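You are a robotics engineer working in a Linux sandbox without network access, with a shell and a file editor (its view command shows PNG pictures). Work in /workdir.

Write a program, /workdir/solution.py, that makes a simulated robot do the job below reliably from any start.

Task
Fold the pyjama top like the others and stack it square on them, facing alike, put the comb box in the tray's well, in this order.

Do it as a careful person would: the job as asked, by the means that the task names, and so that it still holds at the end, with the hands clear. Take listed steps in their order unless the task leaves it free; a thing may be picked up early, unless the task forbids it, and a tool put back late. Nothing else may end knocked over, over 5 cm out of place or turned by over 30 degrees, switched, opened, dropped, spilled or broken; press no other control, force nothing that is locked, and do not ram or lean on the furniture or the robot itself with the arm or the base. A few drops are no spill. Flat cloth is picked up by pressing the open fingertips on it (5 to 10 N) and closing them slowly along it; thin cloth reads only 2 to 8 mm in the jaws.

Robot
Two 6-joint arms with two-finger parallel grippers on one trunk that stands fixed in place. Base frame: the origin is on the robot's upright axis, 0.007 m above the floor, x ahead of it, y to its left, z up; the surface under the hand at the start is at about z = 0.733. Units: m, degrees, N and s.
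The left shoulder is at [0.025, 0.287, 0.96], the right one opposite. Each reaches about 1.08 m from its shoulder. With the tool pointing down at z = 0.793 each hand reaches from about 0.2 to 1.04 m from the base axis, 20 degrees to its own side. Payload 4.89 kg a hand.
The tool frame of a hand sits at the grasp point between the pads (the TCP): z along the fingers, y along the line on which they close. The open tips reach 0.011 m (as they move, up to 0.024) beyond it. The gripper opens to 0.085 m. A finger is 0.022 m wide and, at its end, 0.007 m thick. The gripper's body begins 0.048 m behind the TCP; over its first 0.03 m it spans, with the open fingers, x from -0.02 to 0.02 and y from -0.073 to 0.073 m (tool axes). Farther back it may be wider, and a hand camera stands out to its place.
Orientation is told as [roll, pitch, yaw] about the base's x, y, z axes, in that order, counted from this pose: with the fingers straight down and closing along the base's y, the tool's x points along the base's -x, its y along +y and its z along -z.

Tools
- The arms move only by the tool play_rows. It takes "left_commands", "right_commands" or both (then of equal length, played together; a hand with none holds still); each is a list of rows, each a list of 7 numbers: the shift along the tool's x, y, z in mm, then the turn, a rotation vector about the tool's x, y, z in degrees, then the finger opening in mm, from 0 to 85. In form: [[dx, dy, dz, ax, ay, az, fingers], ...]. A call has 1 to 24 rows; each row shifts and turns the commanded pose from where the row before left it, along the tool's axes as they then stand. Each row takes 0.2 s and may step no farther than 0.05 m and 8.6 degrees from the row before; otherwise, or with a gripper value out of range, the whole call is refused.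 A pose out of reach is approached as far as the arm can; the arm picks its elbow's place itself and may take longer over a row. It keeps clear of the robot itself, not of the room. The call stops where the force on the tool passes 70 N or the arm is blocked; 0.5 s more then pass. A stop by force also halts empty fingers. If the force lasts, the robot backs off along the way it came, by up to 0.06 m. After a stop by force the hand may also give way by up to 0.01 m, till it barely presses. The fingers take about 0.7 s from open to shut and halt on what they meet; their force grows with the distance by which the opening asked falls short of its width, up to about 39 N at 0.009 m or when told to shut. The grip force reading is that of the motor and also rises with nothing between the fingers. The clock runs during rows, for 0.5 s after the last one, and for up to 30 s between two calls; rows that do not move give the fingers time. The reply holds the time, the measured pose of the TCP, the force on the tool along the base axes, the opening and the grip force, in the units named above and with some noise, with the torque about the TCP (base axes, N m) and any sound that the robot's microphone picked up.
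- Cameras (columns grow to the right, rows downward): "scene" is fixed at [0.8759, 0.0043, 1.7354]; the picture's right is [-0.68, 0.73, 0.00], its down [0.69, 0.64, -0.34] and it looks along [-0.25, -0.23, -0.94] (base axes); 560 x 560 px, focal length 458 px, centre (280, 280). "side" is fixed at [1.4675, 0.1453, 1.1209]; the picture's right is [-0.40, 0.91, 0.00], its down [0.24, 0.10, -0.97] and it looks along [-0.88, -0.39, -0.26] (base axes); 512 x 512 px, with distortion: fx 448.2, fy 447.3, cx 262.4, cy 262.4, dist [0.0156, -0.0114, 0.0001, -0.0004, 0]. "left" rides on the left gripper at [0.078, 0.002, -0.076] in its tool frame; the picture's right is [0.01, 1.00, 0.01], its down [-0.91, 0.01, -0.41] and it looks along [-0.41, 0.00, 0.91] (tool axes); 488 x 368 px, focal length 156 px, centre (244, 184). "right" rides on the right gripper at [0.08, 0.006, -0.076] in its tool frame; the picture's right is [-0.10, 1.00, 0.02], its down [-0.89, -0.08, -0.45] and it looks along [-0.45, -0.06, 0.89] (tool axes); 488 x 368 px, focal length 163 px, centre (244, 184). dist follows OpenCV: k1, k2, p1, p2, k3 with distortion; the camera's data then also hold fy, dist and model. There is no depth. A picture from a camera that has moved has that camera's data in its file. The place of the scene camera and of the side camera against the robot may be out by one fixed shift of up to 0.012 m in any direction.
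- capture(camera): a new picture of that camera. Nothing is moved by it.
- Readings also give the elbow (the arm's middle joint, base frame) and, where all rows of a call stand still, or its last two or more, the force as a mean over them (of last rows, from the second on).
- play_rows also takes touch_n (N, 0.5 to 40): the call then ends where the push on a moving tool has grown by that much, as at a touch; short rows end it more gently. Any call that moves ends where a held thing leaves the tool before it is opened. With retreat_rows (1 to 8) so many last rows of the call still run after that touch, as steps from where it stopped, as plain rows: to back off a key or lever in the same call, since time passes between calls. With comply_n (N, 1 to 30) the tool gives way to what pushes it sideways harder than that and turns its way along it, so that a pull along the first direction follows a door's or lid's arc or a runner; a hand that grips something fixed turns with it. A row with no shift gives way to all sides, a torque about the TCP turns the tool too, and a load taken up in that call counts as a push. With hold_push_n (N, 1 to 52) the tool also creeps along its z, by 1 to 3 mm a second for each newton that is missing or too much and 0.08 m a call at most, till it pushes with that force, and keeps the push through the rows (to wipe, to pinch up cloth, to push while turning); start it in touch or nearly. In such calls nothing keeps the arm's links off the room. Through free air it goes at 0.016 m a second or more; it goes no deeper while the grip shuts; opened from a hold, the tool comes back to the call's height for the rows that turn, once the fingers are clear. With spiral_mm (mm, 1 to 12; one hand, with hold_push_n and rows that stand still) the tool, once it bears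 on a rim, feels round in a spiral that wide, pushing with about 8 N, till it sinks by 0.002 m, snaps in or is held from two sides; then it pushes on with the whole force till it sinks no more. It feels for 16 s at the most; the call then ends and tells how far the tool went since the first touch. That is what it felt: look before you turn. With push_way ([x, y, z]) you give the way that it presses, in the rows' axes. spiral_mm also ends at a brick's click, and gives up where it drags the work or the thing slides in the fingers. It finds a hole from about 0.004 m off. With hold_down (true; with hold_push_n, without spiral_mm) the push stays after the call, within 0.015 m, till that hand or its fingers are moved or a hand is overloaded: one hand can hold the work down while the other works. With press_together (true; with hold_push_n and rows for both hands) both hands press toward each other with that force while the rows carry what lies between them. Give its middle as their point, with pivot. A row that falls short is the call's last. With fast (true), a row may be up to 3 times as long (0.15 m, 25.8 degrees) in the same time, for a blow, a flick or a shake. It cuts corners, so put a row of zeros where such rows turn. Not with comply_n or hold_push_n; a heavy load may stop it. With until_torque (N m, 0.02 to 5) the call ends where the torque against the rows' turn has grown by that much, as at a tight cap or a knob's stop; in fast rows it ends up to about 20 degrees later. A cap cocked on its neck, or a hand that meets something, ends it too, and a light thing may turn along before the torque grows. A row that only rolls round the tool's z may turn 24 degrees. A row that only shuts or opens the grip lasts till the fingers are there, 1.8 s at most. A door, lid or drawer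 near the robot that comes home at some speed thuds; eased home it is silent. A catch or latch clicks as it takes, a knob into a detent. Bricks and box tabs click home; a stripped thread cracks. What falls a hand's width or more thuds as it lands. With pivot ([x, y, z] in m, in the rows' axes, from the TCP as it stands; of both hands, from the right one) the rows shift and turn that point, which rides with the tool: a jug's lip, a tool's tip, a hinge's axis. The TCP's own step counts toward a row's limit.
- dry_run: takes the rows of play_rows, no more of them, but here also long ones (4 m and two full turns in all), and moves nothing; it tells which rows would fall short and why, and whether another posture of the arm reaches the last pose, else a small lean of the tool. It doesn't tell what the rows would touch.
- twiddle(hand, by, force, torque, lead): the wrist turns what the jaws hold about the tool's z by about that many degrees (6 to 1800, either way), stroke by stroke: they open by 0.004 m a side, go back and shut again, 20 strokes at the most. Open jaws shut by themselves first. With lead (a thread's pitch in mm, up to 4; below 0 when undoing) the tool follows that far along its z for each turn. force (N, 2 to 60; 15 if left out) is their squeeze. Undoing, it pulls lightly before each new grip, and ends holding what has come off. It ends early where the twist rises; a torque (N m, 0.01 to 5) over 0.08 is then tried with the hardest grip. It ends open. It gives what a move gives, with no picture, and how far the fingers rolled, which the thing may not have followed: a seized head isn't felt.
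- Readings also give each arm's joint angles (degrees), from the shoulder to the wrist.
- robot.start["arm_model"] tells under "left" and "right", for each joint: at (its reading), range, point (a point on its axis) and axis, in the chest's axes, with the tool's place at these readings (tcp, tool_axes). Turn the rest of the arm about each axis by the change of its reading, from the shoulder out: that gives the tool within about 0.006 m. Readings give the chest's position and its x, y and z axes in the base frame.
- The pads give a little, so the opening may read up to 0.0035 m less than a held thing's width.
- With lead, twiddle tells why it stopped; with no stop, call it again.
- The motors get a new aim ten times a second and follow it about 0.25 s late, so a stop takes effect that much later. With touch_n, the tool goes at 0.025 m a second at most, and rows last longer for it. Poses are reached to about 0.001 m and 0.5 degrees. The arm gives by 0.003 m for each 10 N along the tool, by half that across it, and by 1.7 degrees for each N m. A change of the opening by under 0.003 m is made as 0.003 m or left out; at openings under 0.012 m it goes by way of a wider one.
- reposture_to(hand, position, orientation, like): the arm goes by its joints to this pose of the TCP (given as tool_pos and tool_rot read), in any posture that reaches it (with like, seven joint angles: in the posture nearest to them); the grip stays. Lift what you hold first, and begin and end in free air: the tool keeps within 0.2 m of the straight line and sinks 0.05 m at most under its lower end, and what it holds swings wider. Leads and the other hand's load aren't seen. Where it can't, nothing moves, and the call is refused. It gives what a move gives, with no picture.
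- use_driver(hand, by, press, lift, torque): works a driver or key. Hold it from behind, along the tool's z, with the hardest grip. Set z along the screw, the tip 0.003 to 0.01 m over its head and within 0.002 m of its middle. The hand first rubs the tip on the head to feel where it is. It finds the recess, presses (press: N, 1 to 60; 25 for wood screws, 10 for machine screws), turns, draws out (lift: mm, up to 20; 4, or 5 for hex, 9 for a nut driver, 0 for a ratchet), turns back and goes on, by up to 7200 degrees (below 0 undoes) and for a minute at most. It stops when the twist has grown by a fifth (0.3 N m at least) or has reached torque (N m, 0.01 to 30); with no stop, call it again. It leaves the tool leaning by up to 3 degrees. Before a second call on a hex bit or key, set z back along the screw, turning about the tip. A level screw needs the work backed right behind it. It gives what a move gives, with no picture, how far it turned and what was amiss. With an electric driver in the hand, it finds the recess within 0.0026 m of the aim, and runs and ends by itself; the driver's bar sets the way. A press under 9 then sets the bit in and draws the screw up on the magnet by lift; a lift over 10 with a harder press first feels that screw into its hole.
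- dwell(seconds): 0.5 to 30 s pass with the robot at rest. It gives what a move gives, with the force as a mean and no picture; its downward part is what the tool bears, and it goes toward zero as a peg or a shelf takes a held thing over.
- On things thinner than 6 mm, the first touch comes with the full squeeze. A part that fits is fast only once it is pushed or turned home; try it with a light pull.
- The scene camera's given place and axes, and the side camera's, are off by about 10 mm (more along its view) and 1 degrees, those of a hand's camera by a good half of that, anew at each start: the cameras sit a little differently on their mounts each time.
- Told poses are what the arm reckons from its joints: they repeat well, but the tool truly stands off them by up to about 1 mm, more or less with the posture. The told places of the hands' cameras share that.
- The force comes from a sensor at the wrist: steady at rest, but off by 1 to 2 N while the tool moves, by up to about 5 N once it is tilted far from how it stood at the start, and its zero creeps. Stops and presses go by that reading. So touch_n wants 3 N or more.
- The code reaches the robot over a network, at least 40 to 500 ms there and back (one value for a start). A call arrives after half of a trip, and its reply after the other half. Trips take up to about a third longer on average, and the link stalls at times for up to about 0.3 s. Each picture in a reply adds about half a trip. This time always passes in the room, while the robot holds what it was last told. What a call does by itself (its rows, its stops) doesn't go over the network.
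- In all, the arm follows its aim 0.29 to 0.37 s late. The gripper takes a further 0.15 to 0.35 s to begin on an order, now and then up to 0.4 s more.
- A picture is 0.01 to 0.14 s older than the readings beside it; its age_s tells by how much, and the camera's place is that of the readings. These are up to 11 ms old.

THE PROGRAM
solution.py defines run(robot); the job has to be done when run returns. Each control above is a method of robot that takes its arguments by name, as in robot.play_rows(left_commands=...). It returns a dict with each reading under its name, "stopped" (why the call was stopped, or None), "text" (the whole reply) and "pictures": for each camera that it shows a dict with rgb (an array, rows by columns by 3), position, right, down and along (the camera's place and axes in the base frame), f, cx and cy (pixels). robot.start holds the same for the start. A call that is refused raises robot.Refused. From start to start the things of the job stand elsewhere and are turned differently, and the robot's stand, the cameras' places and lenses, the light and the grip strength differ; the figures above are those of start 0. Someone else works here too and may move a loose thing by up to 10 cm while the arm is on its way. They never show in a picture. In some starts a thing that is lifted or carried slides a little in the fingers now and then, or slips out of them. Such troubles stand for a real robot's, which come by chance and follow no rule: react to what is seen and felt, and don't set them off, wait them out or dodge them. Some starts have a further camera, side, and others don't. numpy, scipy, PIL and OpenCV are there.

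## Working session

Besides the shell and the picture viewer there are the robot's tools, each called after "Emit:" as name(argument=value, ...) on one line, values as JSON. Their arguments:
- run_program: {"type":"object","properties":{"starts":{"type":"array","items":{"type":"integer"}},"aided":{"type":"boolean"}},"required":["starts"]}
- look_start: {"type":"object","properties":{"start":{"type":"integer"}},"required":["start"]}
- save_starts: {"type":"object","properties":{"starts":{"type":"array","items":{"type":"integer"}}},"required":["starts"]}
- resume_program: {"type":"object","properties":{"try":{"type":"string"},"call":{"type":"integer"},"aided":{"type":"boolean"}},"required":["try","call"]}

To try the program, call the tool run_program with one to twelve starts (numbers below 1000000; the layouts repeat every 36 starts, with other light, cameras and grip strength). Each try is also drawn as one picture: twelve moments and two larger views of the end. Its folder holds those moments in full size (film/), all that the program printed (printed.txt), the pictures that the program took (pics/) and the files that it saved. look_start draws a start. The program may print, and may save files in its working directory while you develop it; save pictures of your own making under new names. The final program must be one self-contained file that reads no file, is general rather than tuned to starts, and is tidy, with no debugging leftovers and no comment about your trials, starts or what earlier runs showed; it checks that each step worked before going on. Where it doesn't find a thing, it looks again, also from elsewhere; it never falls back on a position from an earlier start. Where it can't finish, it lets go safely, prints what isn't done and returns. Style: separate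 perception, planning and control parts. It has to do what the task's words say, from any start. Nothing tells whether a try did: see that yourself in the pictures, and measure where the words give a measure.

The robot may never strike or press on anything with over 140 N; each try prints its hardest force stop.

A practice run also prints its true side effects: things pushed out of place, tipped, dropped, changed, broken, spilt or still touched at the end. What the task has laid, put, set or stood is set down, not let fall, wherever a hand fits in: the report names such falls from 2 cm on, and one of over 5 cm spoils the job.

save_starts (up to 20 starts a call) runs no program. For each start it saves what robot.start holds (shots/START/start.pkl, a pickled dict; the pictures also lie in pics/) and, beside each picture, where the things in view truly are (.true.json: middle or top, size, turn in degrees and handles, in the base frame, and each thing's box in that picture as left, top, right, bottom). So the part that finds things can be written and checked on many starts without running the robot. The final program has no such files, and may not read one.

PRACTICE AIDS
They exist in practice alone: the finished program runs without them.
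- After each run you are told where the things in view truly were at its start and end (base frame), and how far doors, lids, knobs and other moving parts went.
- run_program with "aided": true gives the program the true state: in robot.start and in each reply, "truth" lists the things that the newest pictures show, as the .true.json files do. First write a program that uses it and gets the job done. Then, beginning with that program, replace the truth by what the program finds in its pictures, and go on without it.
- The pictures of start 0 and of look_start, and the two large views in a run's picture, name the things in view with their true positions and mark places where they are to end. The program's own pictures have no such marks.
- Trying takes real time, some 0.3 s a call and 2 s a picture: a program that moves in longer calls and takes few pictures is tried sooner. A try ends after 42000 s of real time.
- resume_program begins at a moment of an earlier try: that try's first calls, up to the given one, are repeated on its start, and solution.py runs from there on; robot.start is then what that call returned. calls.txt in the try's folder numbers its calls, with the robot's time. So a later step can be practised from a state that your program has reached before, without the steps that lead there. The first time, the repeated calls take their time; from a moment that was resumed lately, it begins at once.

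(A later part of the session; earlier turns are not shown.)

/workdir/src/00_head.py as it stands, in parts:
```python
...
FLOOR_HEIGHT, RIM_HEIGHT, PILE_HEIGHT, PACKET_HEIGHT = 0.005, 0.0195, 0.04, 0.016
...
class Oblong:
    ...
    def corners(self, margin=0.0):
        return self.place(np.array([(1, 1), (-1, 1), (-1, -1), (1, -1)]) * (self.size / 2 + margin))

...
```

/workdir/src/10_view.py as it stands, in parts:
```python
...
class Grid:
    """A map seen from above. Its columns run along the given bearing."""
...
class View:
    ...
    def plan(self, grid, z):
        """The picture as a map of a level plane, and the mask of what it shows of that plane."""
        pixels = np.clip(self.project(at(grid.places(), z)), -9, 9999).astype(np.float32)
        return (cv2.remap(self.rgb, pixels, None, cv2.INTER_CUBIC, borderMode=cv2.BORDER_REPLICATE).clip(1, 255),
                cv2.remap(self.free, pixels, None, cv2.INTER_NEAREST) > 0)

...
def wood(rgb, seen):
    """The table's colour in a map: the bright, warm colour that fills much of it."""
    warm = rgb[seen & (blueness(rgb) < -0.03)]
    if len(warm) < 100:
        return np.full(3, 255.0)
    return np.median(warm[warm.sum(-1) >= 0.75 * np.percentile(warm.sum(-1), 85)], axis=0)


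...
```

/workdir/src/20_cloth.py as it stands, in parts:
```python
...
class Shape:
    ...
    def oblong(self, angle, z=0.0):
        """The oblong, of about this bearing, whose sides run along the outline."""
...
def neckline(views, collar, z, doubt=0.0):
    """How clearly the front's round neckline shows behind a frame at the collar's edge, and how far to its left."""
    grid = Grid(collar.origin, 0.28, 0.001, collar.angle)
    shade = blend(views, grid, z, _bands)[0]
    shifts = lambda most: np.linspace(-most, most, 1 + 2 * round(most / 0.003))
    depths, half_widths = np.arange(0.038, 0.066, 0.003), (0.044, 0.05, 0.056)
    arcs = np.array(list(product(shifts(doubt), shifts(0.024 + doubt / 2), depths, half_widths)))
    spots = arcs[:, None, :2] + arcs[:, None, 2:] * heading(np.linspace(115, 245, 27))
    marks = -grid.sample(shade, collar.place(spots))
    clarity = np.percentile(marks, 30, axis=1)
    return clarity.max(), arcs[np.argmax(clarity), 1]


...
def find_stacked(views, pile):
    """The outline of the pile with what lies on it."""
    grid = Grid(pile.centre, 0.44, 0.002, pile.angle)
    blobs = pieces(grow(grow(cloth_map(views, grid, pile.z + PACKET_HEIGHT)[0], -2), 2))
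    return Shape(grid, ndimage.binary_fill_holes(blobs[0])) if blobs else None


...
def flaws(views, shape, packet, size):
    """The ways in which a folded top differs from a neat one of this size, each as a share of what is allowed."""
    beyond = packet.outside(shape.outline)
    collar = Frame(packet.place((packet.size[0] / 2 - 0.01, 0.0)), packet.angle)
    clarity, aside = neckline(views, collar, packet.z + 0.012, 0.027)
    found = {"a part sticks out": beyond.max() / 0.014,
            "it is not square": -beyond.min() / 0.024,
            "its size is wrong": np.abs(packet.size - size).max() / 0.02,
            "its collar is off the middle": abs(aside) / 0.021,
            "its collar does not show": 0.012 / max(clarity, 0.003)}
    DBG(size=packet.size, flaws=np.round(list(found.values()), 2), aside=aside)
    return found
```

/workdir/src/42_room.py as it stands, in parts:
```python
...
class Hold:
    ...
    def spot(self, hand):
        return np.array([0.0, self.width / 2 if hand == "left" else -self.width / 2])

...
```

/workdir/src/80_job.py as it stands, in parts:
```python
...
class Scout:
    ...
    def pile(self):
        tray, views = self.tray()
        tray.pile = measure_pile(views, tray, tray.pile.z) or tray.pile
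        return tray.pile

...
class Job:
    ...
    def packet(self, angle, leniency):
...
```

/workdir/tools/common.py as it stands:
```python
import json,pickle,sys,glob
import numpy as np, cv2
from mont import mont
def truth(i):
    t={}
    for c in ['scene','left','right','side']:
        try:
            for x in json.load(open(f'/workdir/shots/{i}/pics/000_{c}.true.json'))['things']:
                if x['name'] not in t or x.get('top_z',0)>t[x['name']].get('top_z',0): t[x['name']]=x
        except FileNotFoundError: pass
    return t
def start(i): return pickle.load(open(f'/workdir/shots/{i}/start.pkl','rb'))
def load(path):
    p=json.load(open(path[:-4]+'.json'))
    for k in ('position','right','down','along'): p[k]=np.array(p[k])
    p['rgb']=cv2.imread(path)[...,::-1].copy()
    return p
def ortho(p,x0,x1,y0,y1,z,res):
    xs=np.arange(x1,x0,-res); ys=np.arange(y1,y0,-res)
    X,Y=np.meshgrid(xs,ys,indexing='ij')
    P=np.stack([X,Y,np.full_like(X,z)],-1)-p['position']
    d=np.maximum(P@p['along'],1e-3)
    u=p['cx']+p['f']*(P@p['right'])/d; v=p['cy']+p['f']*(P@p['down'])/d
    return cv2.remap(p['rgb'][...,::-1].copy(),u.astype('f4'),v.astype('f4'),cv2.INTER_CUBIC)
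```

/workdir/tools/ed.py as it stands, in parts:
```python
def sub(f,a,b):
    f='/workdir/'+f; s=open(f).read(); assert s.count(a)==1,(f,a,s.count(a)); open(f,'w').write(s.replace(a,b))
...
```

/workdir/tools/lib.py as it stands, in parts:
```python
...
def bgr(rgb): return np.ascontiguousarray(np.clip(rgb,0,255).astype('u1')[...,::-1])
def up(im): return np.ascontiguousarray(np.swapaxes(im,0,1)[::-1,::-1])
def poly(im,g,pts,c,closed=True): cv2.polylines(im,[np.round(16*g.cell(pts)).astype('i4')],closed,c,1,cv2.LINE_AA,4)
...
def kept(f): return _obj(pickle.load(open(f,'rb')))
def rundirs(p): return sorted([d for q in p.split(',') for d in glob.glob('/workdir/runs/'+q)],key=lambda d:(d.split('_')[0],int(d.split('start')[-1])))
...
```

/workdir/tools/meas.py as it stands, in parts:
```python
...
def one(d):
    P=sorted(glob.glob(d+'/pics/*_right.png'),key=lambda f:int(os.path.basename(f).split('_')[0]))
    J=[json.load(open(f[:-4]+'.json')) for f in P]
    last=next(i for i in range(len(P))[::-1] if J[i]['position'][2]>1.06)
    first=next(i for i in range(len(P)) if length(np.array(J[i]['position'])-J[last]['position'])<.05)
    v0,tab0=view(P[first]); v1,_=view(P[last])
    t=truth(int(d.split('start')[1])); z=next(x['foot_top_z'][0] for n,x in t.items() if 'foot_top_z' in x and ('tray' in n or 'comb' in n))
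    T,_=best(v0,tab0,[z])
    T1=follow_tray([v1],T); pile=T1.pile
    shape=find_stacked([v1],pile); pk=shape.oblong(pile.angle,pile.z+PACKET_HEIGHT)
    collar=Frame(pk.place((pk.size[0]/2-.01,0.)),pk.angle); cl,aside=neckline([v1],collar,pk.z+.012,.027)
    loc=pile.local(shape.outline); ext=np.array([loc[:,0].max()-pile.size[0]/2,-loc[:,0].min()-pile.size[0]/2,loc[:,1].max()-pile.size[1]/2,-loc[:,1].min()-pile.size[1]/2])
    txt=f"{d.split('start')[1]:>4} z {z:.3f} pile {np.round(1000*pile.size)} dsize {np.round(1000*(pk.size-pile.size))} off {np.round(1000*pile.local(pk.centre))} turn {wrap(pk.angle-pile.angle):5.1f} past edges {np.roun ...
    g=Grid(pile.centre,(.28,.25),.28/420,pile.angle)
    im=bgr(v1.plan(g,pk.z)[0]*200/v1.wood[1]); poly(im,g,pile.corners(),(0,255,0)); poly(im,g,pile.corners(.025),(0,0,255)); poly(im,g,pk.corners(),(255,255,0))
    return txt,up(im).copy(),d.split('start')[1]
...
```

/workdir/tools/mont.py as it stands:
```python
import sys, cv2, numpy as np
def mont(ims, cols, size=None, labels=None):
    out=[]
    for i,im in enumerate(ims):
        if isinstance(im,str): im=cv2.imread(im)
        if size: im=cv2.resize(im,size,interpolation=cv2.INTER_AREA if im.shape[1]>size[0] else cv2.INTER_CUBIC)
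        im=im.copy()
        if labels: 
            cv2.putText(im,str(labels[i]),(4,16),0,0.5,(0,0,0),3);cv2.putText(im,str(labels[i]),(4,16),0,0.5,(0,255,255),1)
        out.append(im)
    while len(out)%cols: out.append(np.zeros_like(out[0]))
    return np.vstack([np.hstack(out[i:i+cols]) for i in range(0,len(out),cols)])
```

View /workdir/view/b.png

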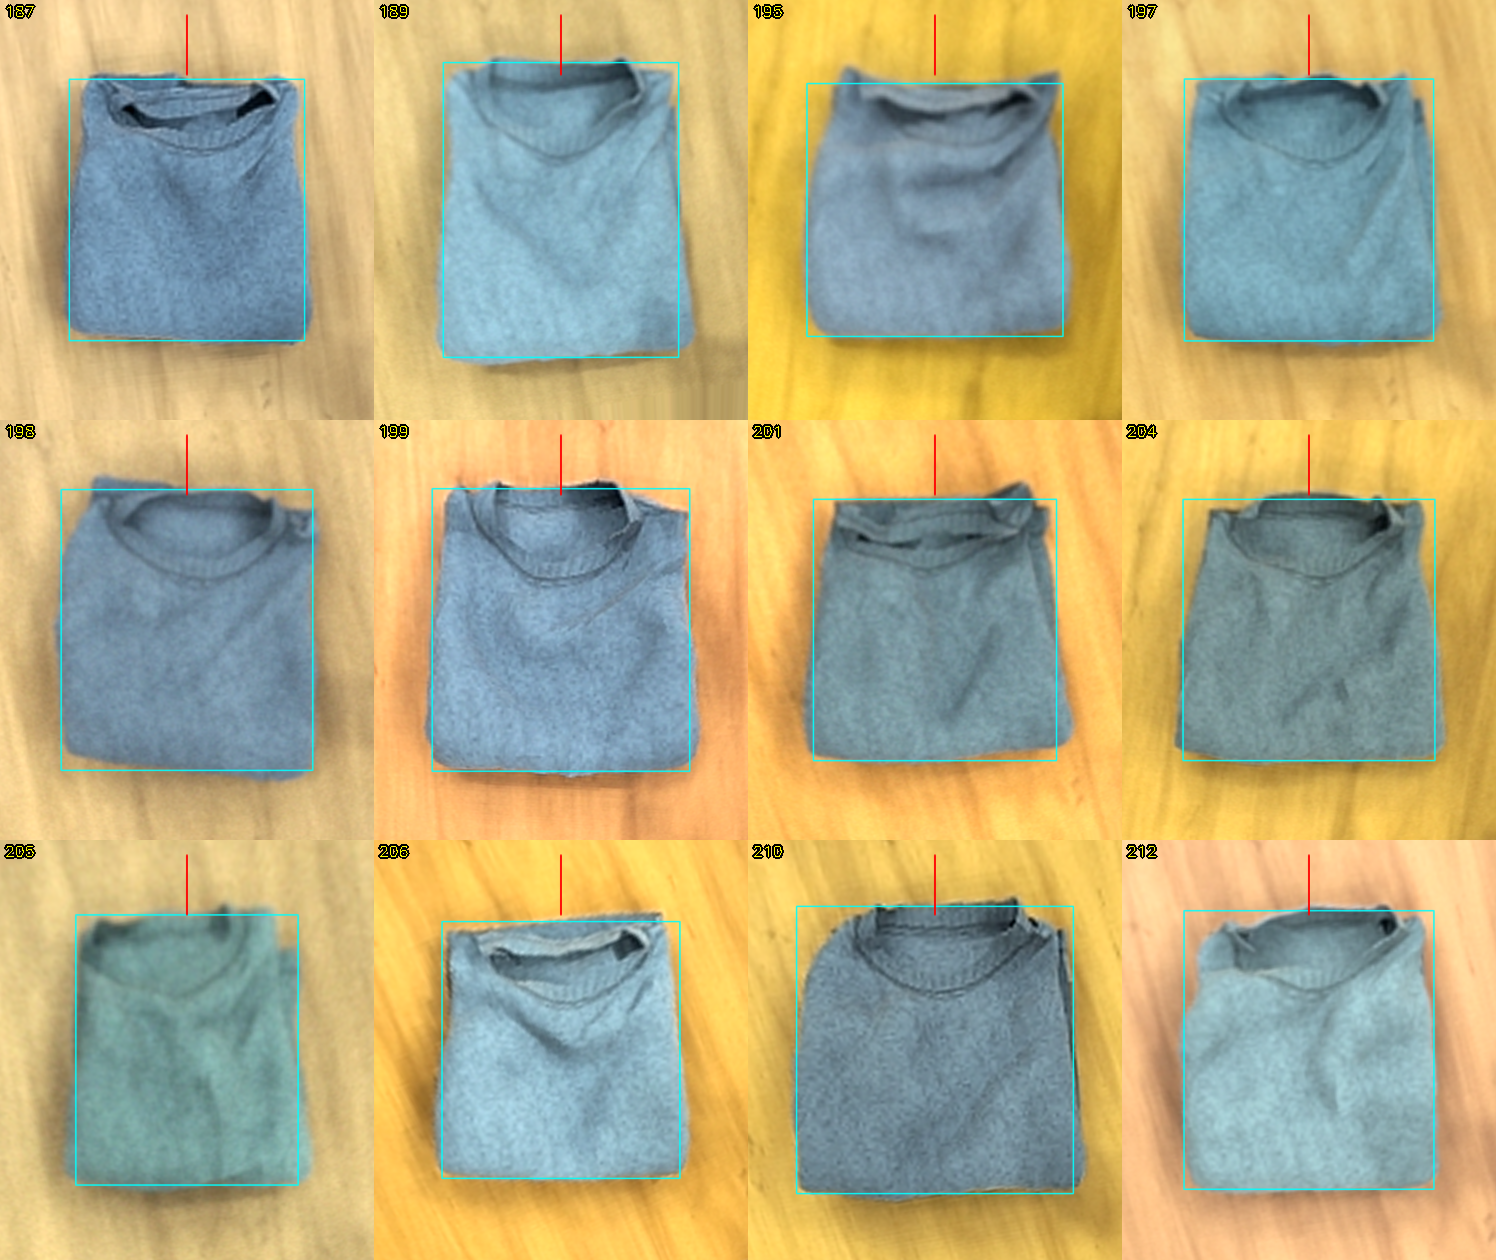

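```bash
cd /workdir && cp -r src src_v1 && cat tools/ed.py && cd tools && python3 - <<'EOF'
import re
f='/workdir/src/20_cloth.py'; s=open(f).read()
s=s.replace('''    """How clearly the front's round neckline shows behind a frame at the collar's edge, and how far to its left."""''',
'''    """How clearly the front's round neckline shows behind a frame at the collar's edge, and its lowest spot there."""''')
s=s.replace('''    return clarity.max(), arcs[np.argmax(clarity), 1]
''','''    return clarity.max(), min(spots[np.argmax(clarity)], key=lambda spot: spot[0])
''')
s=s.replace('''    clarity, aside = neckline(views, collar, packet.z + 0.012, 0.027)
''','''    clarity, (ahead, aside) = neckline(views, collar, packet.z + 0.012, 0.027)
''')
s=s.replace('''             "its collar is off the middle": abs(aside) / 0.021,
''','''             "its collar is off the middle": abs(aside) / 0.021,
             "its hem shows beyond the collar": (-ahead - 0.05) / 0.017,
''')
open(f,'w').write(s)
s=open('meas.py').read()
s=s.replace("cl,aside=","cl,(ahead,aside)=").replace("({cl:.3f})","deep {-1000*ahead:.0f} ({cl:.3f})")
s=s.replace("""    t=truth(int(d.split('start')[1])); z=""","""    t=truth(int(d.split('start')[1])) or {x['name']:x for x in pickle.load(open(d+'/start.pkl','rb')).get('truth') or []}; z=""")
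open('meas.py','w').write(s)
EOF
python3 meas.py '030_*'; ls ../runs/026_start* -d; ls ../runs/$(ls ../runs | grep 026 | head -1) | head -30; python3 meas.py '026_*' 2>&1 | tail -14
```

```text
def sub(f,a,b):
    f='/workdir/'+f; s=open(f).read(); assert s.count(a)==1,(f,a,s.count(a)); open(f,'w').write(s.replace(a,b))
def between(f,a,b,new):
    "replace from a up to (not including) b; b=None: to the end"
    f='/workdir/'+f; s=open(f).read(); i=s.index(a); j=len(s) if b is None else s.index(b,i+1); open(f,'w').write(s[:i]+new+s[j:])
 187 z 0.730 pile [186. 172.] dsize [12. -4.] off [2. 3.] turn  -0.6 past edges [12.  6.  1. -3.] sticks 4 collar -3 deep 62 (0.048)
 189 z 0.730 pile [187. 171.] dsize [ 9. -3.] off [-7.  3.] turn  -0.3 past edges [ 1. 14.  4. -2.] sticks 4 collar 9 deep 62 (0.050)
 195 z 0.732 pile [188. 173.] dsize [ 5. 21.] off [ 3. -3.] turn  -3.4 past edges [11.  1.  9. 21.] sticks 9 collar 0 deep 20 (0.053)
 197 z 0.730 pile [181. 166.] dsize [10. 14.] off [ 0. -4.] turn  -0.8 past edges [12.  7.  6. 16.] sticks 6 collar 3 deep 62 (0.056)
 198 z 0.735 pile [180. 164.] dsize [9. 6.] off [5. 6.] turn  -0.2 past edges [21.  1. 11.  3.] sticks 12 collar -9 deep 56 (0.030)
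 199 z 0.744 pile [189. 173.] dsize [ 0. 16.] off [1. 4.] turn  -3.1 past edges [ 3.  1. 14. 12.] sticks 6 collar 13 deep 59 (0.062)
 201 z 0.743 pile [187. 172.] dsize [14.  3.] off [-1.  3.] turn   3.2 past edges [15. 10.  7. -1.] sticks 11 collar 3 deep 68 (0.045)
 204 z 0.735 pile [184. 167.] dsize [ 9. 13.] off [-2. -7.] turn  -3.6 past edges [13.  9.  1. 17.] sticks 7 collar -3 deep 71 (0.047)
 205 z 0.732 pile [180. 165.] dsize [ 4. -5.] off [-2.  1.] turn   1.1 past edges [ 7.  5.  2. -2.] sticks 8 collar 13 deep 56 (0.060)
 206 z 0.735 pile [181. 165.] dsize [ 9. -1.] off [-5.  3.] turn   2.2 past edges [ 6. 11.  4. -2.] sticks 9 collar -12 deep 53 (0.054)
 210 z 0.737 pile [187. 171.] dsize [ 3. 20.] off [-4.  0.] turn   3.2 past edges [ 8.  8. 14. 11.] sticks 13 collar -6 deep 62 (0.043)
 212 z 0.742 pile [183. 168.] dsize [7. 7.] off [-2.  6.] turn   3.0 past edges [15.  8. 13. -1.] sticks 12 collar -3 deep 50 (0.073)
../runs/026_start108
../runs/026_start112
../runs/026_start114
../runs/026_start118
../runs/026_start120
../runs/026_start122
../runs/026_start124
../runs/026_start131
../runs/026_start137
../runs/026_start141
../runs/026_start142
../runs/026_start143
calls.txt
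film
film.png
k01_survey.pkl
k02_tray.pkl
k03_tray.pkl
k04_look.pkl
k05_look.pkl
k06_look.pkl
k07_neck.pkl
k08_look.pkl
k09_neck.pkl
k10_look.pkl
k11_look.pkl
k12_look.pkl
k13_look.pkl
k14_mid.pkl
k15_look.pkl
k16_tray.pkl
k17_look.pkl
k18_look.pkl
k19_look.pkl
k20_look.pkl
k21_neck.pkl
k22_look.pkl
k23_neck.pkl
k24_look.pkl
k25_neck.pkl
k26_look.pkl
k27_neck.pkl
"""

The above exception was the direct cause of the following exception:

Traceback (most recent call last):
  File "/workdir/tools/meas.py", line 28, in <module>
    with Pool(6) as p: R=p.map(one,rundirs(sys.argv[1]))
                         ~~~~~^^^^^^^^^^^^^^^^^^^^^^^^^^
FileNotFoundError: [Errno 2] No such file or directory: '/workdir/runs/026_start118/start.pkl'
```

```bash
cd /workdir/tools && cat > meas2.py <<'EOF'
from lib import *
import lib
lib.DBG=lambda *a,**k:None
ims=[];lab=[]
for d in rundirs(sys.argv[1]):
    for f in sorted(glob.glob(d+'/k*_pile.pkl')):
        k=kept(f); pile=k['pile']; v=k['views']
        shape=find_stacked(v,pile); pk=shape.oblong(pile.angle,pile.z+PACKET_HEIGHT)
        if not pk: continue
        fl=flaws(v,shape,pk,pile.size+.003)
        print(d.split('start')[1],np.round(1000*(pk.size-pile.size)),np.round(list(fl.values()),2))
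        g=Grid(pile.centre,(.26,.23),.26/280,pile.angle)
        im=bgr(v[0].plan(g,pk.z)[0]*200/v[0].wood[1]); poly(im,g,pile.corners(),(0,255,0))
        ims.append(up(im).copy()); lab.append(d.split('start')[1]+' %.2f'%fl["its hem shows beyond the collar"])
cv2.imwrite('../view/a.png',mont(ims,6,None,lab))
EOF
python3 meas2.py '024_*,026_*'
```

```text
73 [4. 0.] [0.54 0.71 0.13 0.3  0.29]Traceback (most recent call last):
  File "/workdir/tools/meas2.py", line 14, in <module>
    ims.append(up(im).copy()); lab.append(d.split('start')[1]+' %.2f'%fl["its hem shows beyond the collar"])
                                                                      ~~^^^^^^^^^^^^^^^^^^^^^^^^^^^^^^^^^^^
KeyError: 'its hem shows beyond the collar'
```

```bash
cd /workdir/tools && python3 - <<'EOF'
from ed import *
sub('src/20_cloth.py','''"its collar is off the middle": abs(aside) / 0.021,
''','''"its collar is off the middle": abs(aside) / 0.021,
            "its hem shows beyond the collar": (-ahead - 0.05) / 0.017,
''')
s=open('/workdir/src/20_cloth.py').read()
for k in ('"it is not square"','"its size is wrong"','"its collar is off','"its hem shows','"its collar does not'):
    s=s.replace('\n            '+k,'\n             '+k)
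open('/workdir/src/20_cloth.py','w').write(s)
EOF
tail -18 ../src/20_cloth.py; python3 meas2.py '024_*,026_*'
```

```text
        if len(stray) > 200:
            return stray[np.argmin(length(stray - stray.mean(0)))]
    return None


def flaws(views, shape, packet, size):
    """The ways in which a folded top differs from a neat one of this size, each as a share of what is allowed."""
    beyond = packet.outside(shape.outline)
    collar = Frame(packet.place((packet.size[0] / 2 - 0.01, 0.0)), packet.angle)
    clarity, (ahead, aside) = neckline(views, collar, packet.z + 0.012, 0.027)
    found = {"a part sticks out": beyond.max() / 0.014,
             "it is not square": -beyond.min() / 0.024,
             "its size is wrong": np.abs(packet.size - size).max() / 0.02,
             "its collar is off the middle": abs(aside) / 0.021,
             "its hem shows beyond the collar": (-ahead - 0.05) / 0.017,
             "its collar does not show": 0.012 / max(clarity, 0.003)}
    DBG(size=packet.size, flaws=np.round(list(found.values()), 2), aside=aside)
    return found
73 [4. 0.] [0.54 0.71 0.13 0.3  0.35 0.29]
74 [-3.  7.] [1.24 0.49 0.28 0.3  0.18 0.23]
75 [11. 20.] [0.92 0.98 0.85 1.79 0.71 0.29]
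77 [ 1. 14.] [0.34 0.73 0.57 0.15 0.53 0.2 ]
80 [12.  9.] [0.92 0.84 0.43 0.6  0.71 0.2 ]
83 [ 9. -6.] [0.3  0.83 0.45 0.15 1.06 0.23]
85 [4. 3.] [ 0.86  0.51  0.04  0.   -1.76  0.28]
92 [14. -3.] [ 0.53  0.63  0.54  0.   -1.41  0.15]
94 [ 4. -3.] [0.58 0.5  0.3  0.45 0.   0.27]
99 [ 8. 12.] [0.43 1.05 0.43 0.3  0.88 0.3 ]
100 [15. -7.] [ 1.1   0.48  0.6   0.3  -1.59  0.25]
103 [5. 7.] [0.31 0.55 0.22 0.6  0.35 0.26]
108 [4. 2.] [0.47 0.63 0.06 0.3  0.18 0.27]
112 [15. -4.] [ 0.46  0.49  0.6   0.3  -1.06  0.27]
114 [ 17. -10.] [0.43 0.6  0.72 0.6  0.53 0.37]
118 [2. 7.] [0.64 0.63 0.18 0.   0.18 0.26]
120 [ 7. -2.] [0.52 0.41 0.23 0.   0.88 0.19]
122 [  6. -11.] [0.63 0.57 0.69 0.74 0.   0.31]
124 [6. 5.] [0.46 0.68 0.13 0.15 0.71 0.28]
131 [11.  2.] [ 0.3   0.55  0.4   0.3  -1.41  0.29]
137 [3. 1.] [0.46 0.62 0.1  0.3  0.35 0.32]
141 [8. 0.] [0.38 0.54 0.25 0.15 0.71 0.2 ]
142 [15. -7.] [0.25 0.41 0.62 0.   0.88 0.19]
143 [3. 5.] [0.58 0.72 0.12 0.3  0.88 0.34]
```

View /workdir/view/a.png

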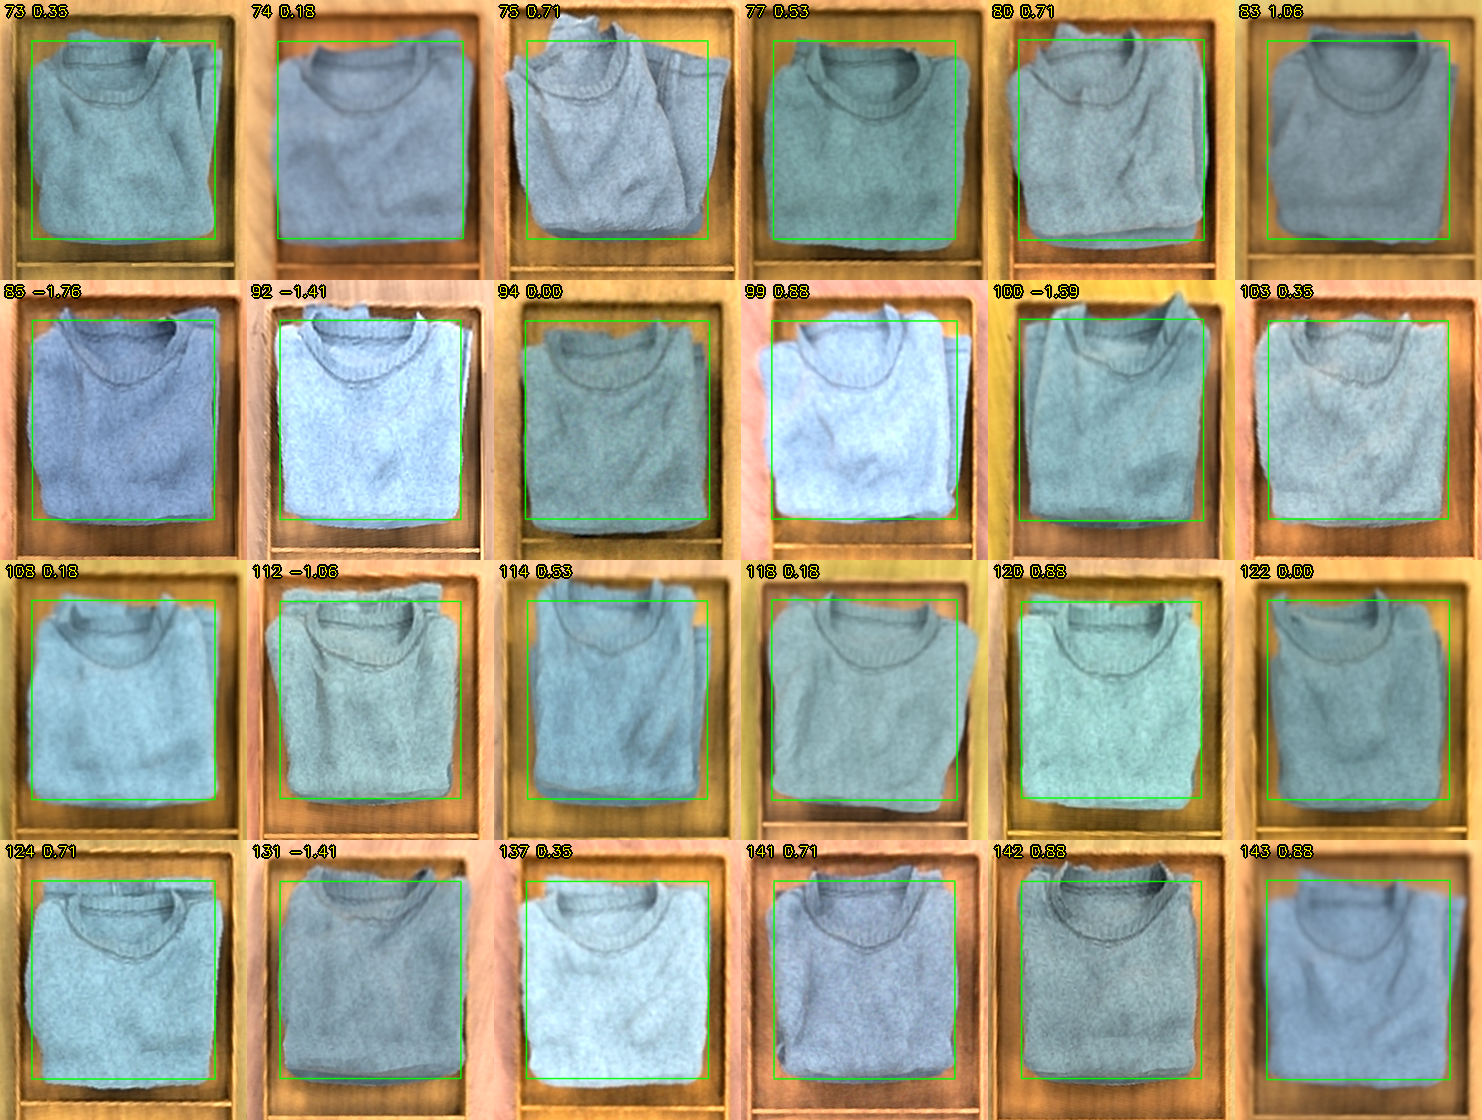

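```bash
cd /workdir && cp src_v1/20_cloth.py src/20_cloth.py && sed -i 's/cl,(ahead,aside)=/cl,aside=/; s/deep {-1000\*ahead:.0f} //' tools/meas.py && cat src/60_arms.py src/62_eyes.py src/64_skills.py
```

```text
# =====================================================================================
# Control: arms and cameras
# =====================================================================================

class Trouble(Exception):
    """A step that did not work."""


class Arms:
    """Turns aims in the base frame into rows, and keeps the newest readings."""

    STEP, TURN, ROWS = 0.048, 8.3, 24

    def __init__(self, robot):
        self.robot = robot
        self.reading = robot.start
        self.reach = {h: Reach(robot.start["arm_model"][h], np.array(robot.start["chest position"])) for h in HANDS}
        self.opening = {h: 0.0 if self.width(h) < 0.015 else min(85.0, 1000 * self.width(h)) for h in HANDS}

    def pos(self, hand):
        return np.array(self.reading[hand + "_tool_pos"], float)

    def axes(self, hand):
        return Rotation.from_euler("xyz", self.reading[hand + "_tool_rot"], degrees=True).as_matrix() * [-1, 1, -1]

    def pose(self, hand):
        return Aim(self.pos(hand), self.axes(hand))

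    def yaw(self, hand):
        return self.reach[hand].yaw(self.pose(hand))

    def width(self, hand):
        return self.reading[hand + "_grip_width"]

    def squeeze(self, hand):
        return self.reading[hand + "_grip_force"]

    def _leg(self, hand, old, new, count):
        """Poses along a straight leg, rolling the way that keeps the last joint inside its range."""
        reach = self.reach[hand]
        rolls = [reach.roll(aim.pos, aim.axes) for aim in (old, new)]
        poses = []
        for part in np.arange(1, count + 1) / count:
            mix = lambda a, b: a + (b - a) * part
            pos = mix(old.pos, new.pos)
            axes = reach.rolled(pos, unit(mix(old.axes[:, 2], new.axes[:, 2])), mix(*rolls))
            poses.append(Aim(pos, axes, mix(old.opening, new.opening)))
        return poses

    @staticmethod
    def _rows(old, poses):
        rows = []
        for new in poses:
            turn = Rotation.from_matrix(old.axes.T @ new.axes).as_rotvec(degrees=True)
            rows.append([*(1000 * old.axes.T @ (new.pos - old.pos)), *turn, new.opening])
            old = new
        return np.round(rows, 3)

    def preview(self, legs, count):
        """Some of the poses of both hands on their way through these legs."""
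        now = {h: replace(self.pose(h), opening=0.0) for h in HANDS}
        for leg in legs:
            goal = {h: replace(leg.get(h, now[h]), opening=0.0) for h in HANDS}
            yield from (dict(zip(HANDS, aims)) for aims in zip(*(self._leg(h, now[h], goal[h], count) for h in HANDS)))
            now = goal

    def move(self, *legs, **options):
        """Go through the legs: each a dict of an Aim for each hand that moves, and perhaps its least "rows".

        Gives the reason if the hands did not get to the end.
        """
        hands = [h for h in HANDS if any(h in leg for leg in legs)]
        now = {h: Aim(self.pos(h), self.axes(h), self.opening[h]) for h in hands}
        scale = 3.0 if options.get("fast") else 1.0
        rows = {h: [] for h in hands}
        for leg in legs:
            goal = {h: replace(now[h], **{k: v for k, v in vars(leg.get(h, Aim())).items() if v is not None})
                    for h in hands}
            count = leg.get("rows", 1)
            while True:
                part = {h: self._rows(now[h], self._leg(h, now[h], goal[h], count)) for h in hands}
                excess = max(max(length(r[:, :3]).max() / (1000 * self.STEP), length(r[:, 3:6]).max() / self.TURN)
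                             for r in part.values()) / scale
                if excess <= 1.0:
                    break
                count = max(count + 1, int(count * excess))
            for h in hands:
                rows[h] += part[h].tolist()
            now = goal
        for first in range(0, len(rows[hands[0]]), self.ROWS):
            call = {h + "_commands": rows[h][first:first + self.ROWS] for h in hands}
            self.reading = self.robot.play_rows(**call, **options)
            SAY(self)
            for h in hands:
                self.opening[h] = call[h + "_commands"][-1][6]
            if self.reading["stopped"] or "out of reach" in self.reading["text"]:
                return self.reading["stopped"] or "a pose was out of reach"
        return None


class Eyes:
    """Takes pictures with the hands' cameras, corrected for how these sit on their mounts."""

    SURVEY = ((0.46, 18, 0, 0.25), (0.30, 10, 100, 0.3), (0.30, 10, -100, 0.3), (0.22, 0, 0, 0.3))

    def __init__(self, arms):
        self.arms = arms
        self.errors = {hand: np.zeros(6) for hand in HANDS}
        self.table = None

    def view(self, hand):
        view = View(self.arms.robot.capture(camera=hand)["pictures"][hand]).correct(self.errors[hand])
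        view.hide_fingers(self.arms.pos(hand), self.arms.axes(hand), self.arms.width(hand))
        other = HANDS[hand == "left"]
        for middle, radius in zip(*self.arms.reach[other].body(self.arms.pose(other), self.arms.width(other))):
            if (middle - view.pos) @ view.axes[:, 2] > 0.08:
                view.hide(middle + (radius + 0.006) * np.array(list(product((-1, 1), repeat=3))))
        return view.learn_colours(self.table) if self.table else view

    def survey(self, ahead):
        """Look at the table so far ahead from several sides, to learn the cameras' errors and the table's place."""
        self.table = None
        views = [self.view(hand) for hand in HANDS]
        for distance, lean, roll, aside in self.SURVEY:
            leg = {}
            for hand, side in zip(HANDS, (1, -1)):
                target = np.array([ahead, side * aside, TABLE_HEIGHT])
                axes = self.arms.reach[hand].leaning(target, lean, roll)
                leg[hand] = Aim(target - distance * axes[:, 2], axes, 85)
            self.arms.move(leg, fast=True)
            views += [self.view(hand) for hand in HANDS]
        if not (found := calibrate(views, HANDS * (len(views) // 2), TABLE_HEIGHT, 0.01)):
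            return []
        self.errors, z = found
        self.table = find_table(views, z)
        return [view.learn_colours(self.table) for view in views]


# =====================================================================================
# Control: handling the cloth, the tray and the box
# =====================================================================================

class Hands:
    """The moves that the things are handled with. Each raises Trouble where it does not work."""

    def __init__(self, arms, planner):
        self.arms, self.planner, self.z = arms, planner, planner.table.z

    def go(self, *legs, **options):
        stopped = self.arms.move(*legs, **options)
        if stopped:
            raise Trouble(stopped)

    def holds_cloth(self, hand):
        return 0.0004 < self.arms.width(hand) < 0.02

    def carry(self, legs, **options):
        self.go(*legs, **options)
        if not all(self.holds_cloth(hand) for hand in HANDS if hand in legs[-1]):
            raise Trouble("the cloth slipped out")

    def tightness(self, legs, count=6):
        """How much closer than they may the arms come on their way through these legs."""
        return -min(0.0, *map(self.planner.gap, self.arms.preview(legs, count)))

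    def hold(self, hands):
        return Hold.of({hand: self.arms.pose(hand) for hand in hands}, self.arms.reach, self.z)

    def fly(self, aims):
        """Bring these empty hands to their aims and any other out of the way, in turn if they would meet."""
        leg = {hand: aims.get(hand) or self.planner.rest(hand) for hand in HANDS}
        rest = {hand: self.planner.rest(hand) for hand in HANDS}
        ways = [[leg]] + [[{hand: goal[hand]}, leg] for goal in (leg, rest) for hand in HANDS] + [[rest, leg]]
        while ways:
            way = ways.pop(np.argmin([self.tightness(way) for way in ways]))
            if not (stopped := self.arms.move(*way, fast=True)):
                return
            if self.arms.reading["stopped"]:
                break
        raise Trouble(stopped)

    def pinch(self, pinches, enough=0.0):
        """Press the open fingertips on the cloth, and sweep the outer one along the table up to the inner one.

        A hand that catches less than enough tries once more, farther in.
        """
        aims = {hand: pinch.aim for hand, pinch in pinches.items()}
        self.fly({hand: self.planner.above(hand, aim) for hand, aim in aims.items()})
        self.go({hand: aim.shifted(0.014 * UP) for hand, aim in aims.items()}, {**aims, "rows": 2})
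        for hand, pinch in pinches.items():
            self._close(hand, pinch)
            if not self.holds_cloth(hand) or self.arms.width(hand) < enough:
                LOG('again', hand)
                deeper = pinch.aim.shifted(at(0.01 * pinch.inward), pinch.aim.opening + 10)
                self.go({hand: pinch.aim.shifted(0.008 * UP, deeper.opening), "rows": 3},
                        {hand: deeper.shifted(0.035 * UP)}, {hand: deeper, "rows": 3})
                self._close(hand, pinch)
            if not self.holds_cloth(hand):
                raise Trouble(f"the {hand} hand caught no cloth")

    def _close(self, hand, pinch):
        shut = Aim(self.arms.pos(hand) + pinch.shift, opening=0)
        self.arms.move({hand: shut, "rows": 5}, {hand: Aim(), "rows": 2},
                       hold_push_n=7, push_way=np.round(-pinch.aim.axes[2], 3).tolist())

    def rise(self, hands, height, opening=None):
        return {hand: self.planner.above(hand, replace(self.arms.pose(hand), opening=opening), height)
                for hand in hands}

    def release(self, hands):
        """Open a little and draw the fingers up out of the cloth."""
        steps = ((0.006, 3), (0.012, 2), (0.1, 2))
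        self.go(*[{**self.rise(hands, height, 26), "rows": rows} for height, rows in steps])

    def put_down(self):
        """Lower whatever the hands hold onto the free part of the table, and let go."""
        boxed = [hand for hand in HANDS if self.holds_box(hand)]
        hands, height = (boxed, 0.004) if boxed else ([hand for hand in HANDS if self.holds_cloth(hand)], 0.04)
        hold = self.hold(hands) if hands else None
        if hold and (hold.height > height + 0.003 or self.planner.tray.rim.outside(hold.frame.origin) < 0):
            if len(hands) == 1:
                other = HANDS[hands == ["left"]]
                self.arms.move(self.rise([other], 0.06, 26), {other: self.planner.rest(other)}, fast=True)
            self.arms.move(*self.planner.way_down(hold, height))
        low = [hand for hand in HANDS if self.arms.opening[hand] < 20 or self.hold([hand]).height < 0.08]
        if low:
            opening = min(85.0, 1000 * max(map(self.arms.width, low)) + (9 if boxed else 24))
            self.arms.move({**self.rise(low, 0.006, opening), "rows": 4}, self.rise(low, 0.12))

    def pluck(self, hand, place):
        """Feel down onto cloth that lies on the tray, pinch up its topmost layer, and take it to the table."""
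        reach, point = self.arms.reach[hand], at(place, self.z)
        aim = Aim.tips_at(point, reach.leaning(point, reach.least_lean(point)), 30)
        self.fly({hand: self.planner.above(hand, aim, 0.14)})
        self.go({hand: aim.shifted(0.09 * UP)})
        self.arms.move({hand: aim}, touch_n=3)
        self.arms.move({hand: Aim(opening=0), "rows": 6}, {hand: Aim(), "rows": 3})
        self.go(self.rise([hand], 0.1))
        self.put_down()

    def stretch(self, hold):
        """Draw the hands apart until the cloth between them is taut. Gives the width at which it is just straight."""
        wide = self.planner.route([replace(hold, width=max(0.48, hold.width + 0.01))])[0]
        self.arms.move(wide, touch_n=3.5)
        return self.hold(HANDS).width - 0.014

    def hang_and_lay(self, hanging):
        """Lift the top clear, shake it out, and lower it while drawing it back, so that it lies stretched out."""
        self.pinch(hanging.pinches)
        self.go(self.rise(hanging.pinches, 0.07))
        low = self.hold(hanging.pinches)
        hold = replace(low, width=max(low.width - 0.02, 0.0), twists=hanging.twists or low.twists)
        laying = self.plan_laying(hanging, hold)
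        hold = replace(laying.holds[-1].toward(laying.holds[0], 0.3), height=0.5 if hold.width else 0.56)
        self.carry(min(self.planner.lifts(low, hold), key=lambda legs: self.tightness(legs, 2)), fast=True)
        poses = {hand: self.arms.pose(hand) for hand in hold.hands}
        shake = [{hand: pose.shifted(-drop * UP) for hand, pose in poses.items()} for drop in (0.09, 0) * 2]
        self.go(*shake, fast=True)
        if hold.width:
            hold = replace(hold, width=self.stretch(hold))
            laying = self.plan_laying(hanging, hold)
        LOG('lay', hanging.name, laying.holds[-1].frame, hold.width, 'run', length(laying.holds[0].frame.origin - laying.holds[-1].frame.origin), laying.drape.depth, laying.cost)
        over = replace(laying.holds[0], height=laying.holds[0].height + 0.04)
        self.carry(self.planner.route([hold, over] + laying.holds, laying.lean)[1:])
        self.release(hold.hands)
        return laying

    def plan_laying(self, hanging, hold):
        if laying := self.planner.lay(hold, hanging.drapes_for(hold.width)):
            return laying
        raise Trouble("there is no room to lay the top")

    def finish(self, stroke):
        """Carry pinched cloth to the stroke's end, open a little, and draw the fingers off its edge."""
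        self.carry(stroke.legs[:-1] + [{**stroke.legs[-1], "rows": 2}])
        openings = {hand: 1000 * self.arms.width(hand) + 18 for hand in stroke.pinches}
        legs = []
        for out, up, rows in ((0.003, 0.005, 3), (0.008, 0.009, 2), (0.03, 0.02, 2), (0.03, 0.09, 1)):
            leg = {hand: self.planner.above(hand, end.shifted(at(out * stroke.off), openings[hand]), up)
                   for hand, end in stroke.legs[-1].items()}
            legs.append({**leg, "rows": rows})
        self.go(*legs)

    def stroke(self, stroke):
        self.pinch(stroke.pinches)
        self.finish(stroke)

    def slide(self, hand, take, put):
        """Take a thin wall between the fingers, slide it along the table, and let go."""
        self.fly({hand: self.planner.above(hand, replace(take, opening=32))})
        self.go({hand: take.shifted(0.016 * UP)})
        self.go({hand: take}, touch_n=8)
        self.go({hand: Aim(opening=0), "rows": 4}, {hand: Aim(), "rows": 2})
        if not 0.0008 < self.arms.width(hand) < 0.009:
            raise Trouble("the fingers missed the tray's rim")
        self.go({hand: put, "rows": 3 + int(length(put.pos - take.pos) / 0.015)})
        self.go({hand: Aim(opening=24), "rows": 2}, {hand: Aim(), "rows": 3}, self.rise([hand], 0.1))

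    def holds_box(self, hand):
        return 20 < self.arms.opening[hand] < 1000 * self.arms.width(hand) < 40 and self.arms.squeeze(hand) > 0.8

    def grasp(self, hand, aim, squeeze):
        """Come down round the box, and close a little further each time until the fingers just have it: it dents."""
        self.go({hand: aim.shifted(0.03 * UP, aim.opening)})
        if self.arms.move({hand: aim}, touch_n=6):
            self.go(self.rise([hand], 0.004))
        for opening in 1000 * BOX_SIZE[1] + np.arange(3, -8, -0.5):
            for asked in (opening + 4, opening):
                self.arms.move({hand: Aim(opening=asked)}, {hand: Aim(), "rows": 2})
            if self.arms.squeeze(hand) > squeeze:
                return
        raise Trouble("the fingers missed the comb box")

    def carry_box(self, hand, legs):
        for leg in legs:
            if self.arms.move(leg):
                if not self.holds_box(hand):
                    raise Trouble("the comb box slipped out")
                self.go(leg)

    def set_down(self, hand, aim):
        """Lower the box until it stands, and tell whether that is at about the aim's height."""
        self.arms.move({hand: aim.shifted(-0.001 * UP)}, touch_n=4)
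        return self.arms.pos(hand)[2] < aim.pos[2] + 0.02

    def move_box(self, hand, take, put, squeeze):
        """Carry the box to the well and stand it there; if it meets something on the way down, take it back."""
        self.grasp(hand, take, squeeze)
        route = self.planner.box_route(hand, replace(take, opening=None), put)
        self.carry_box(hand, route)
        if not self.set_down(hand, put):
            self.carry_box(hand, route[::-1])
            self.set_down(hand, take)
        opening = 1000 * self.arms.width(hand) + 9
        self.go({**self.rise([hand], 0.001, opening), "rows": 2}, {hand: Aim(), "rows": 3}, self.rise([hand], 0.12))
```

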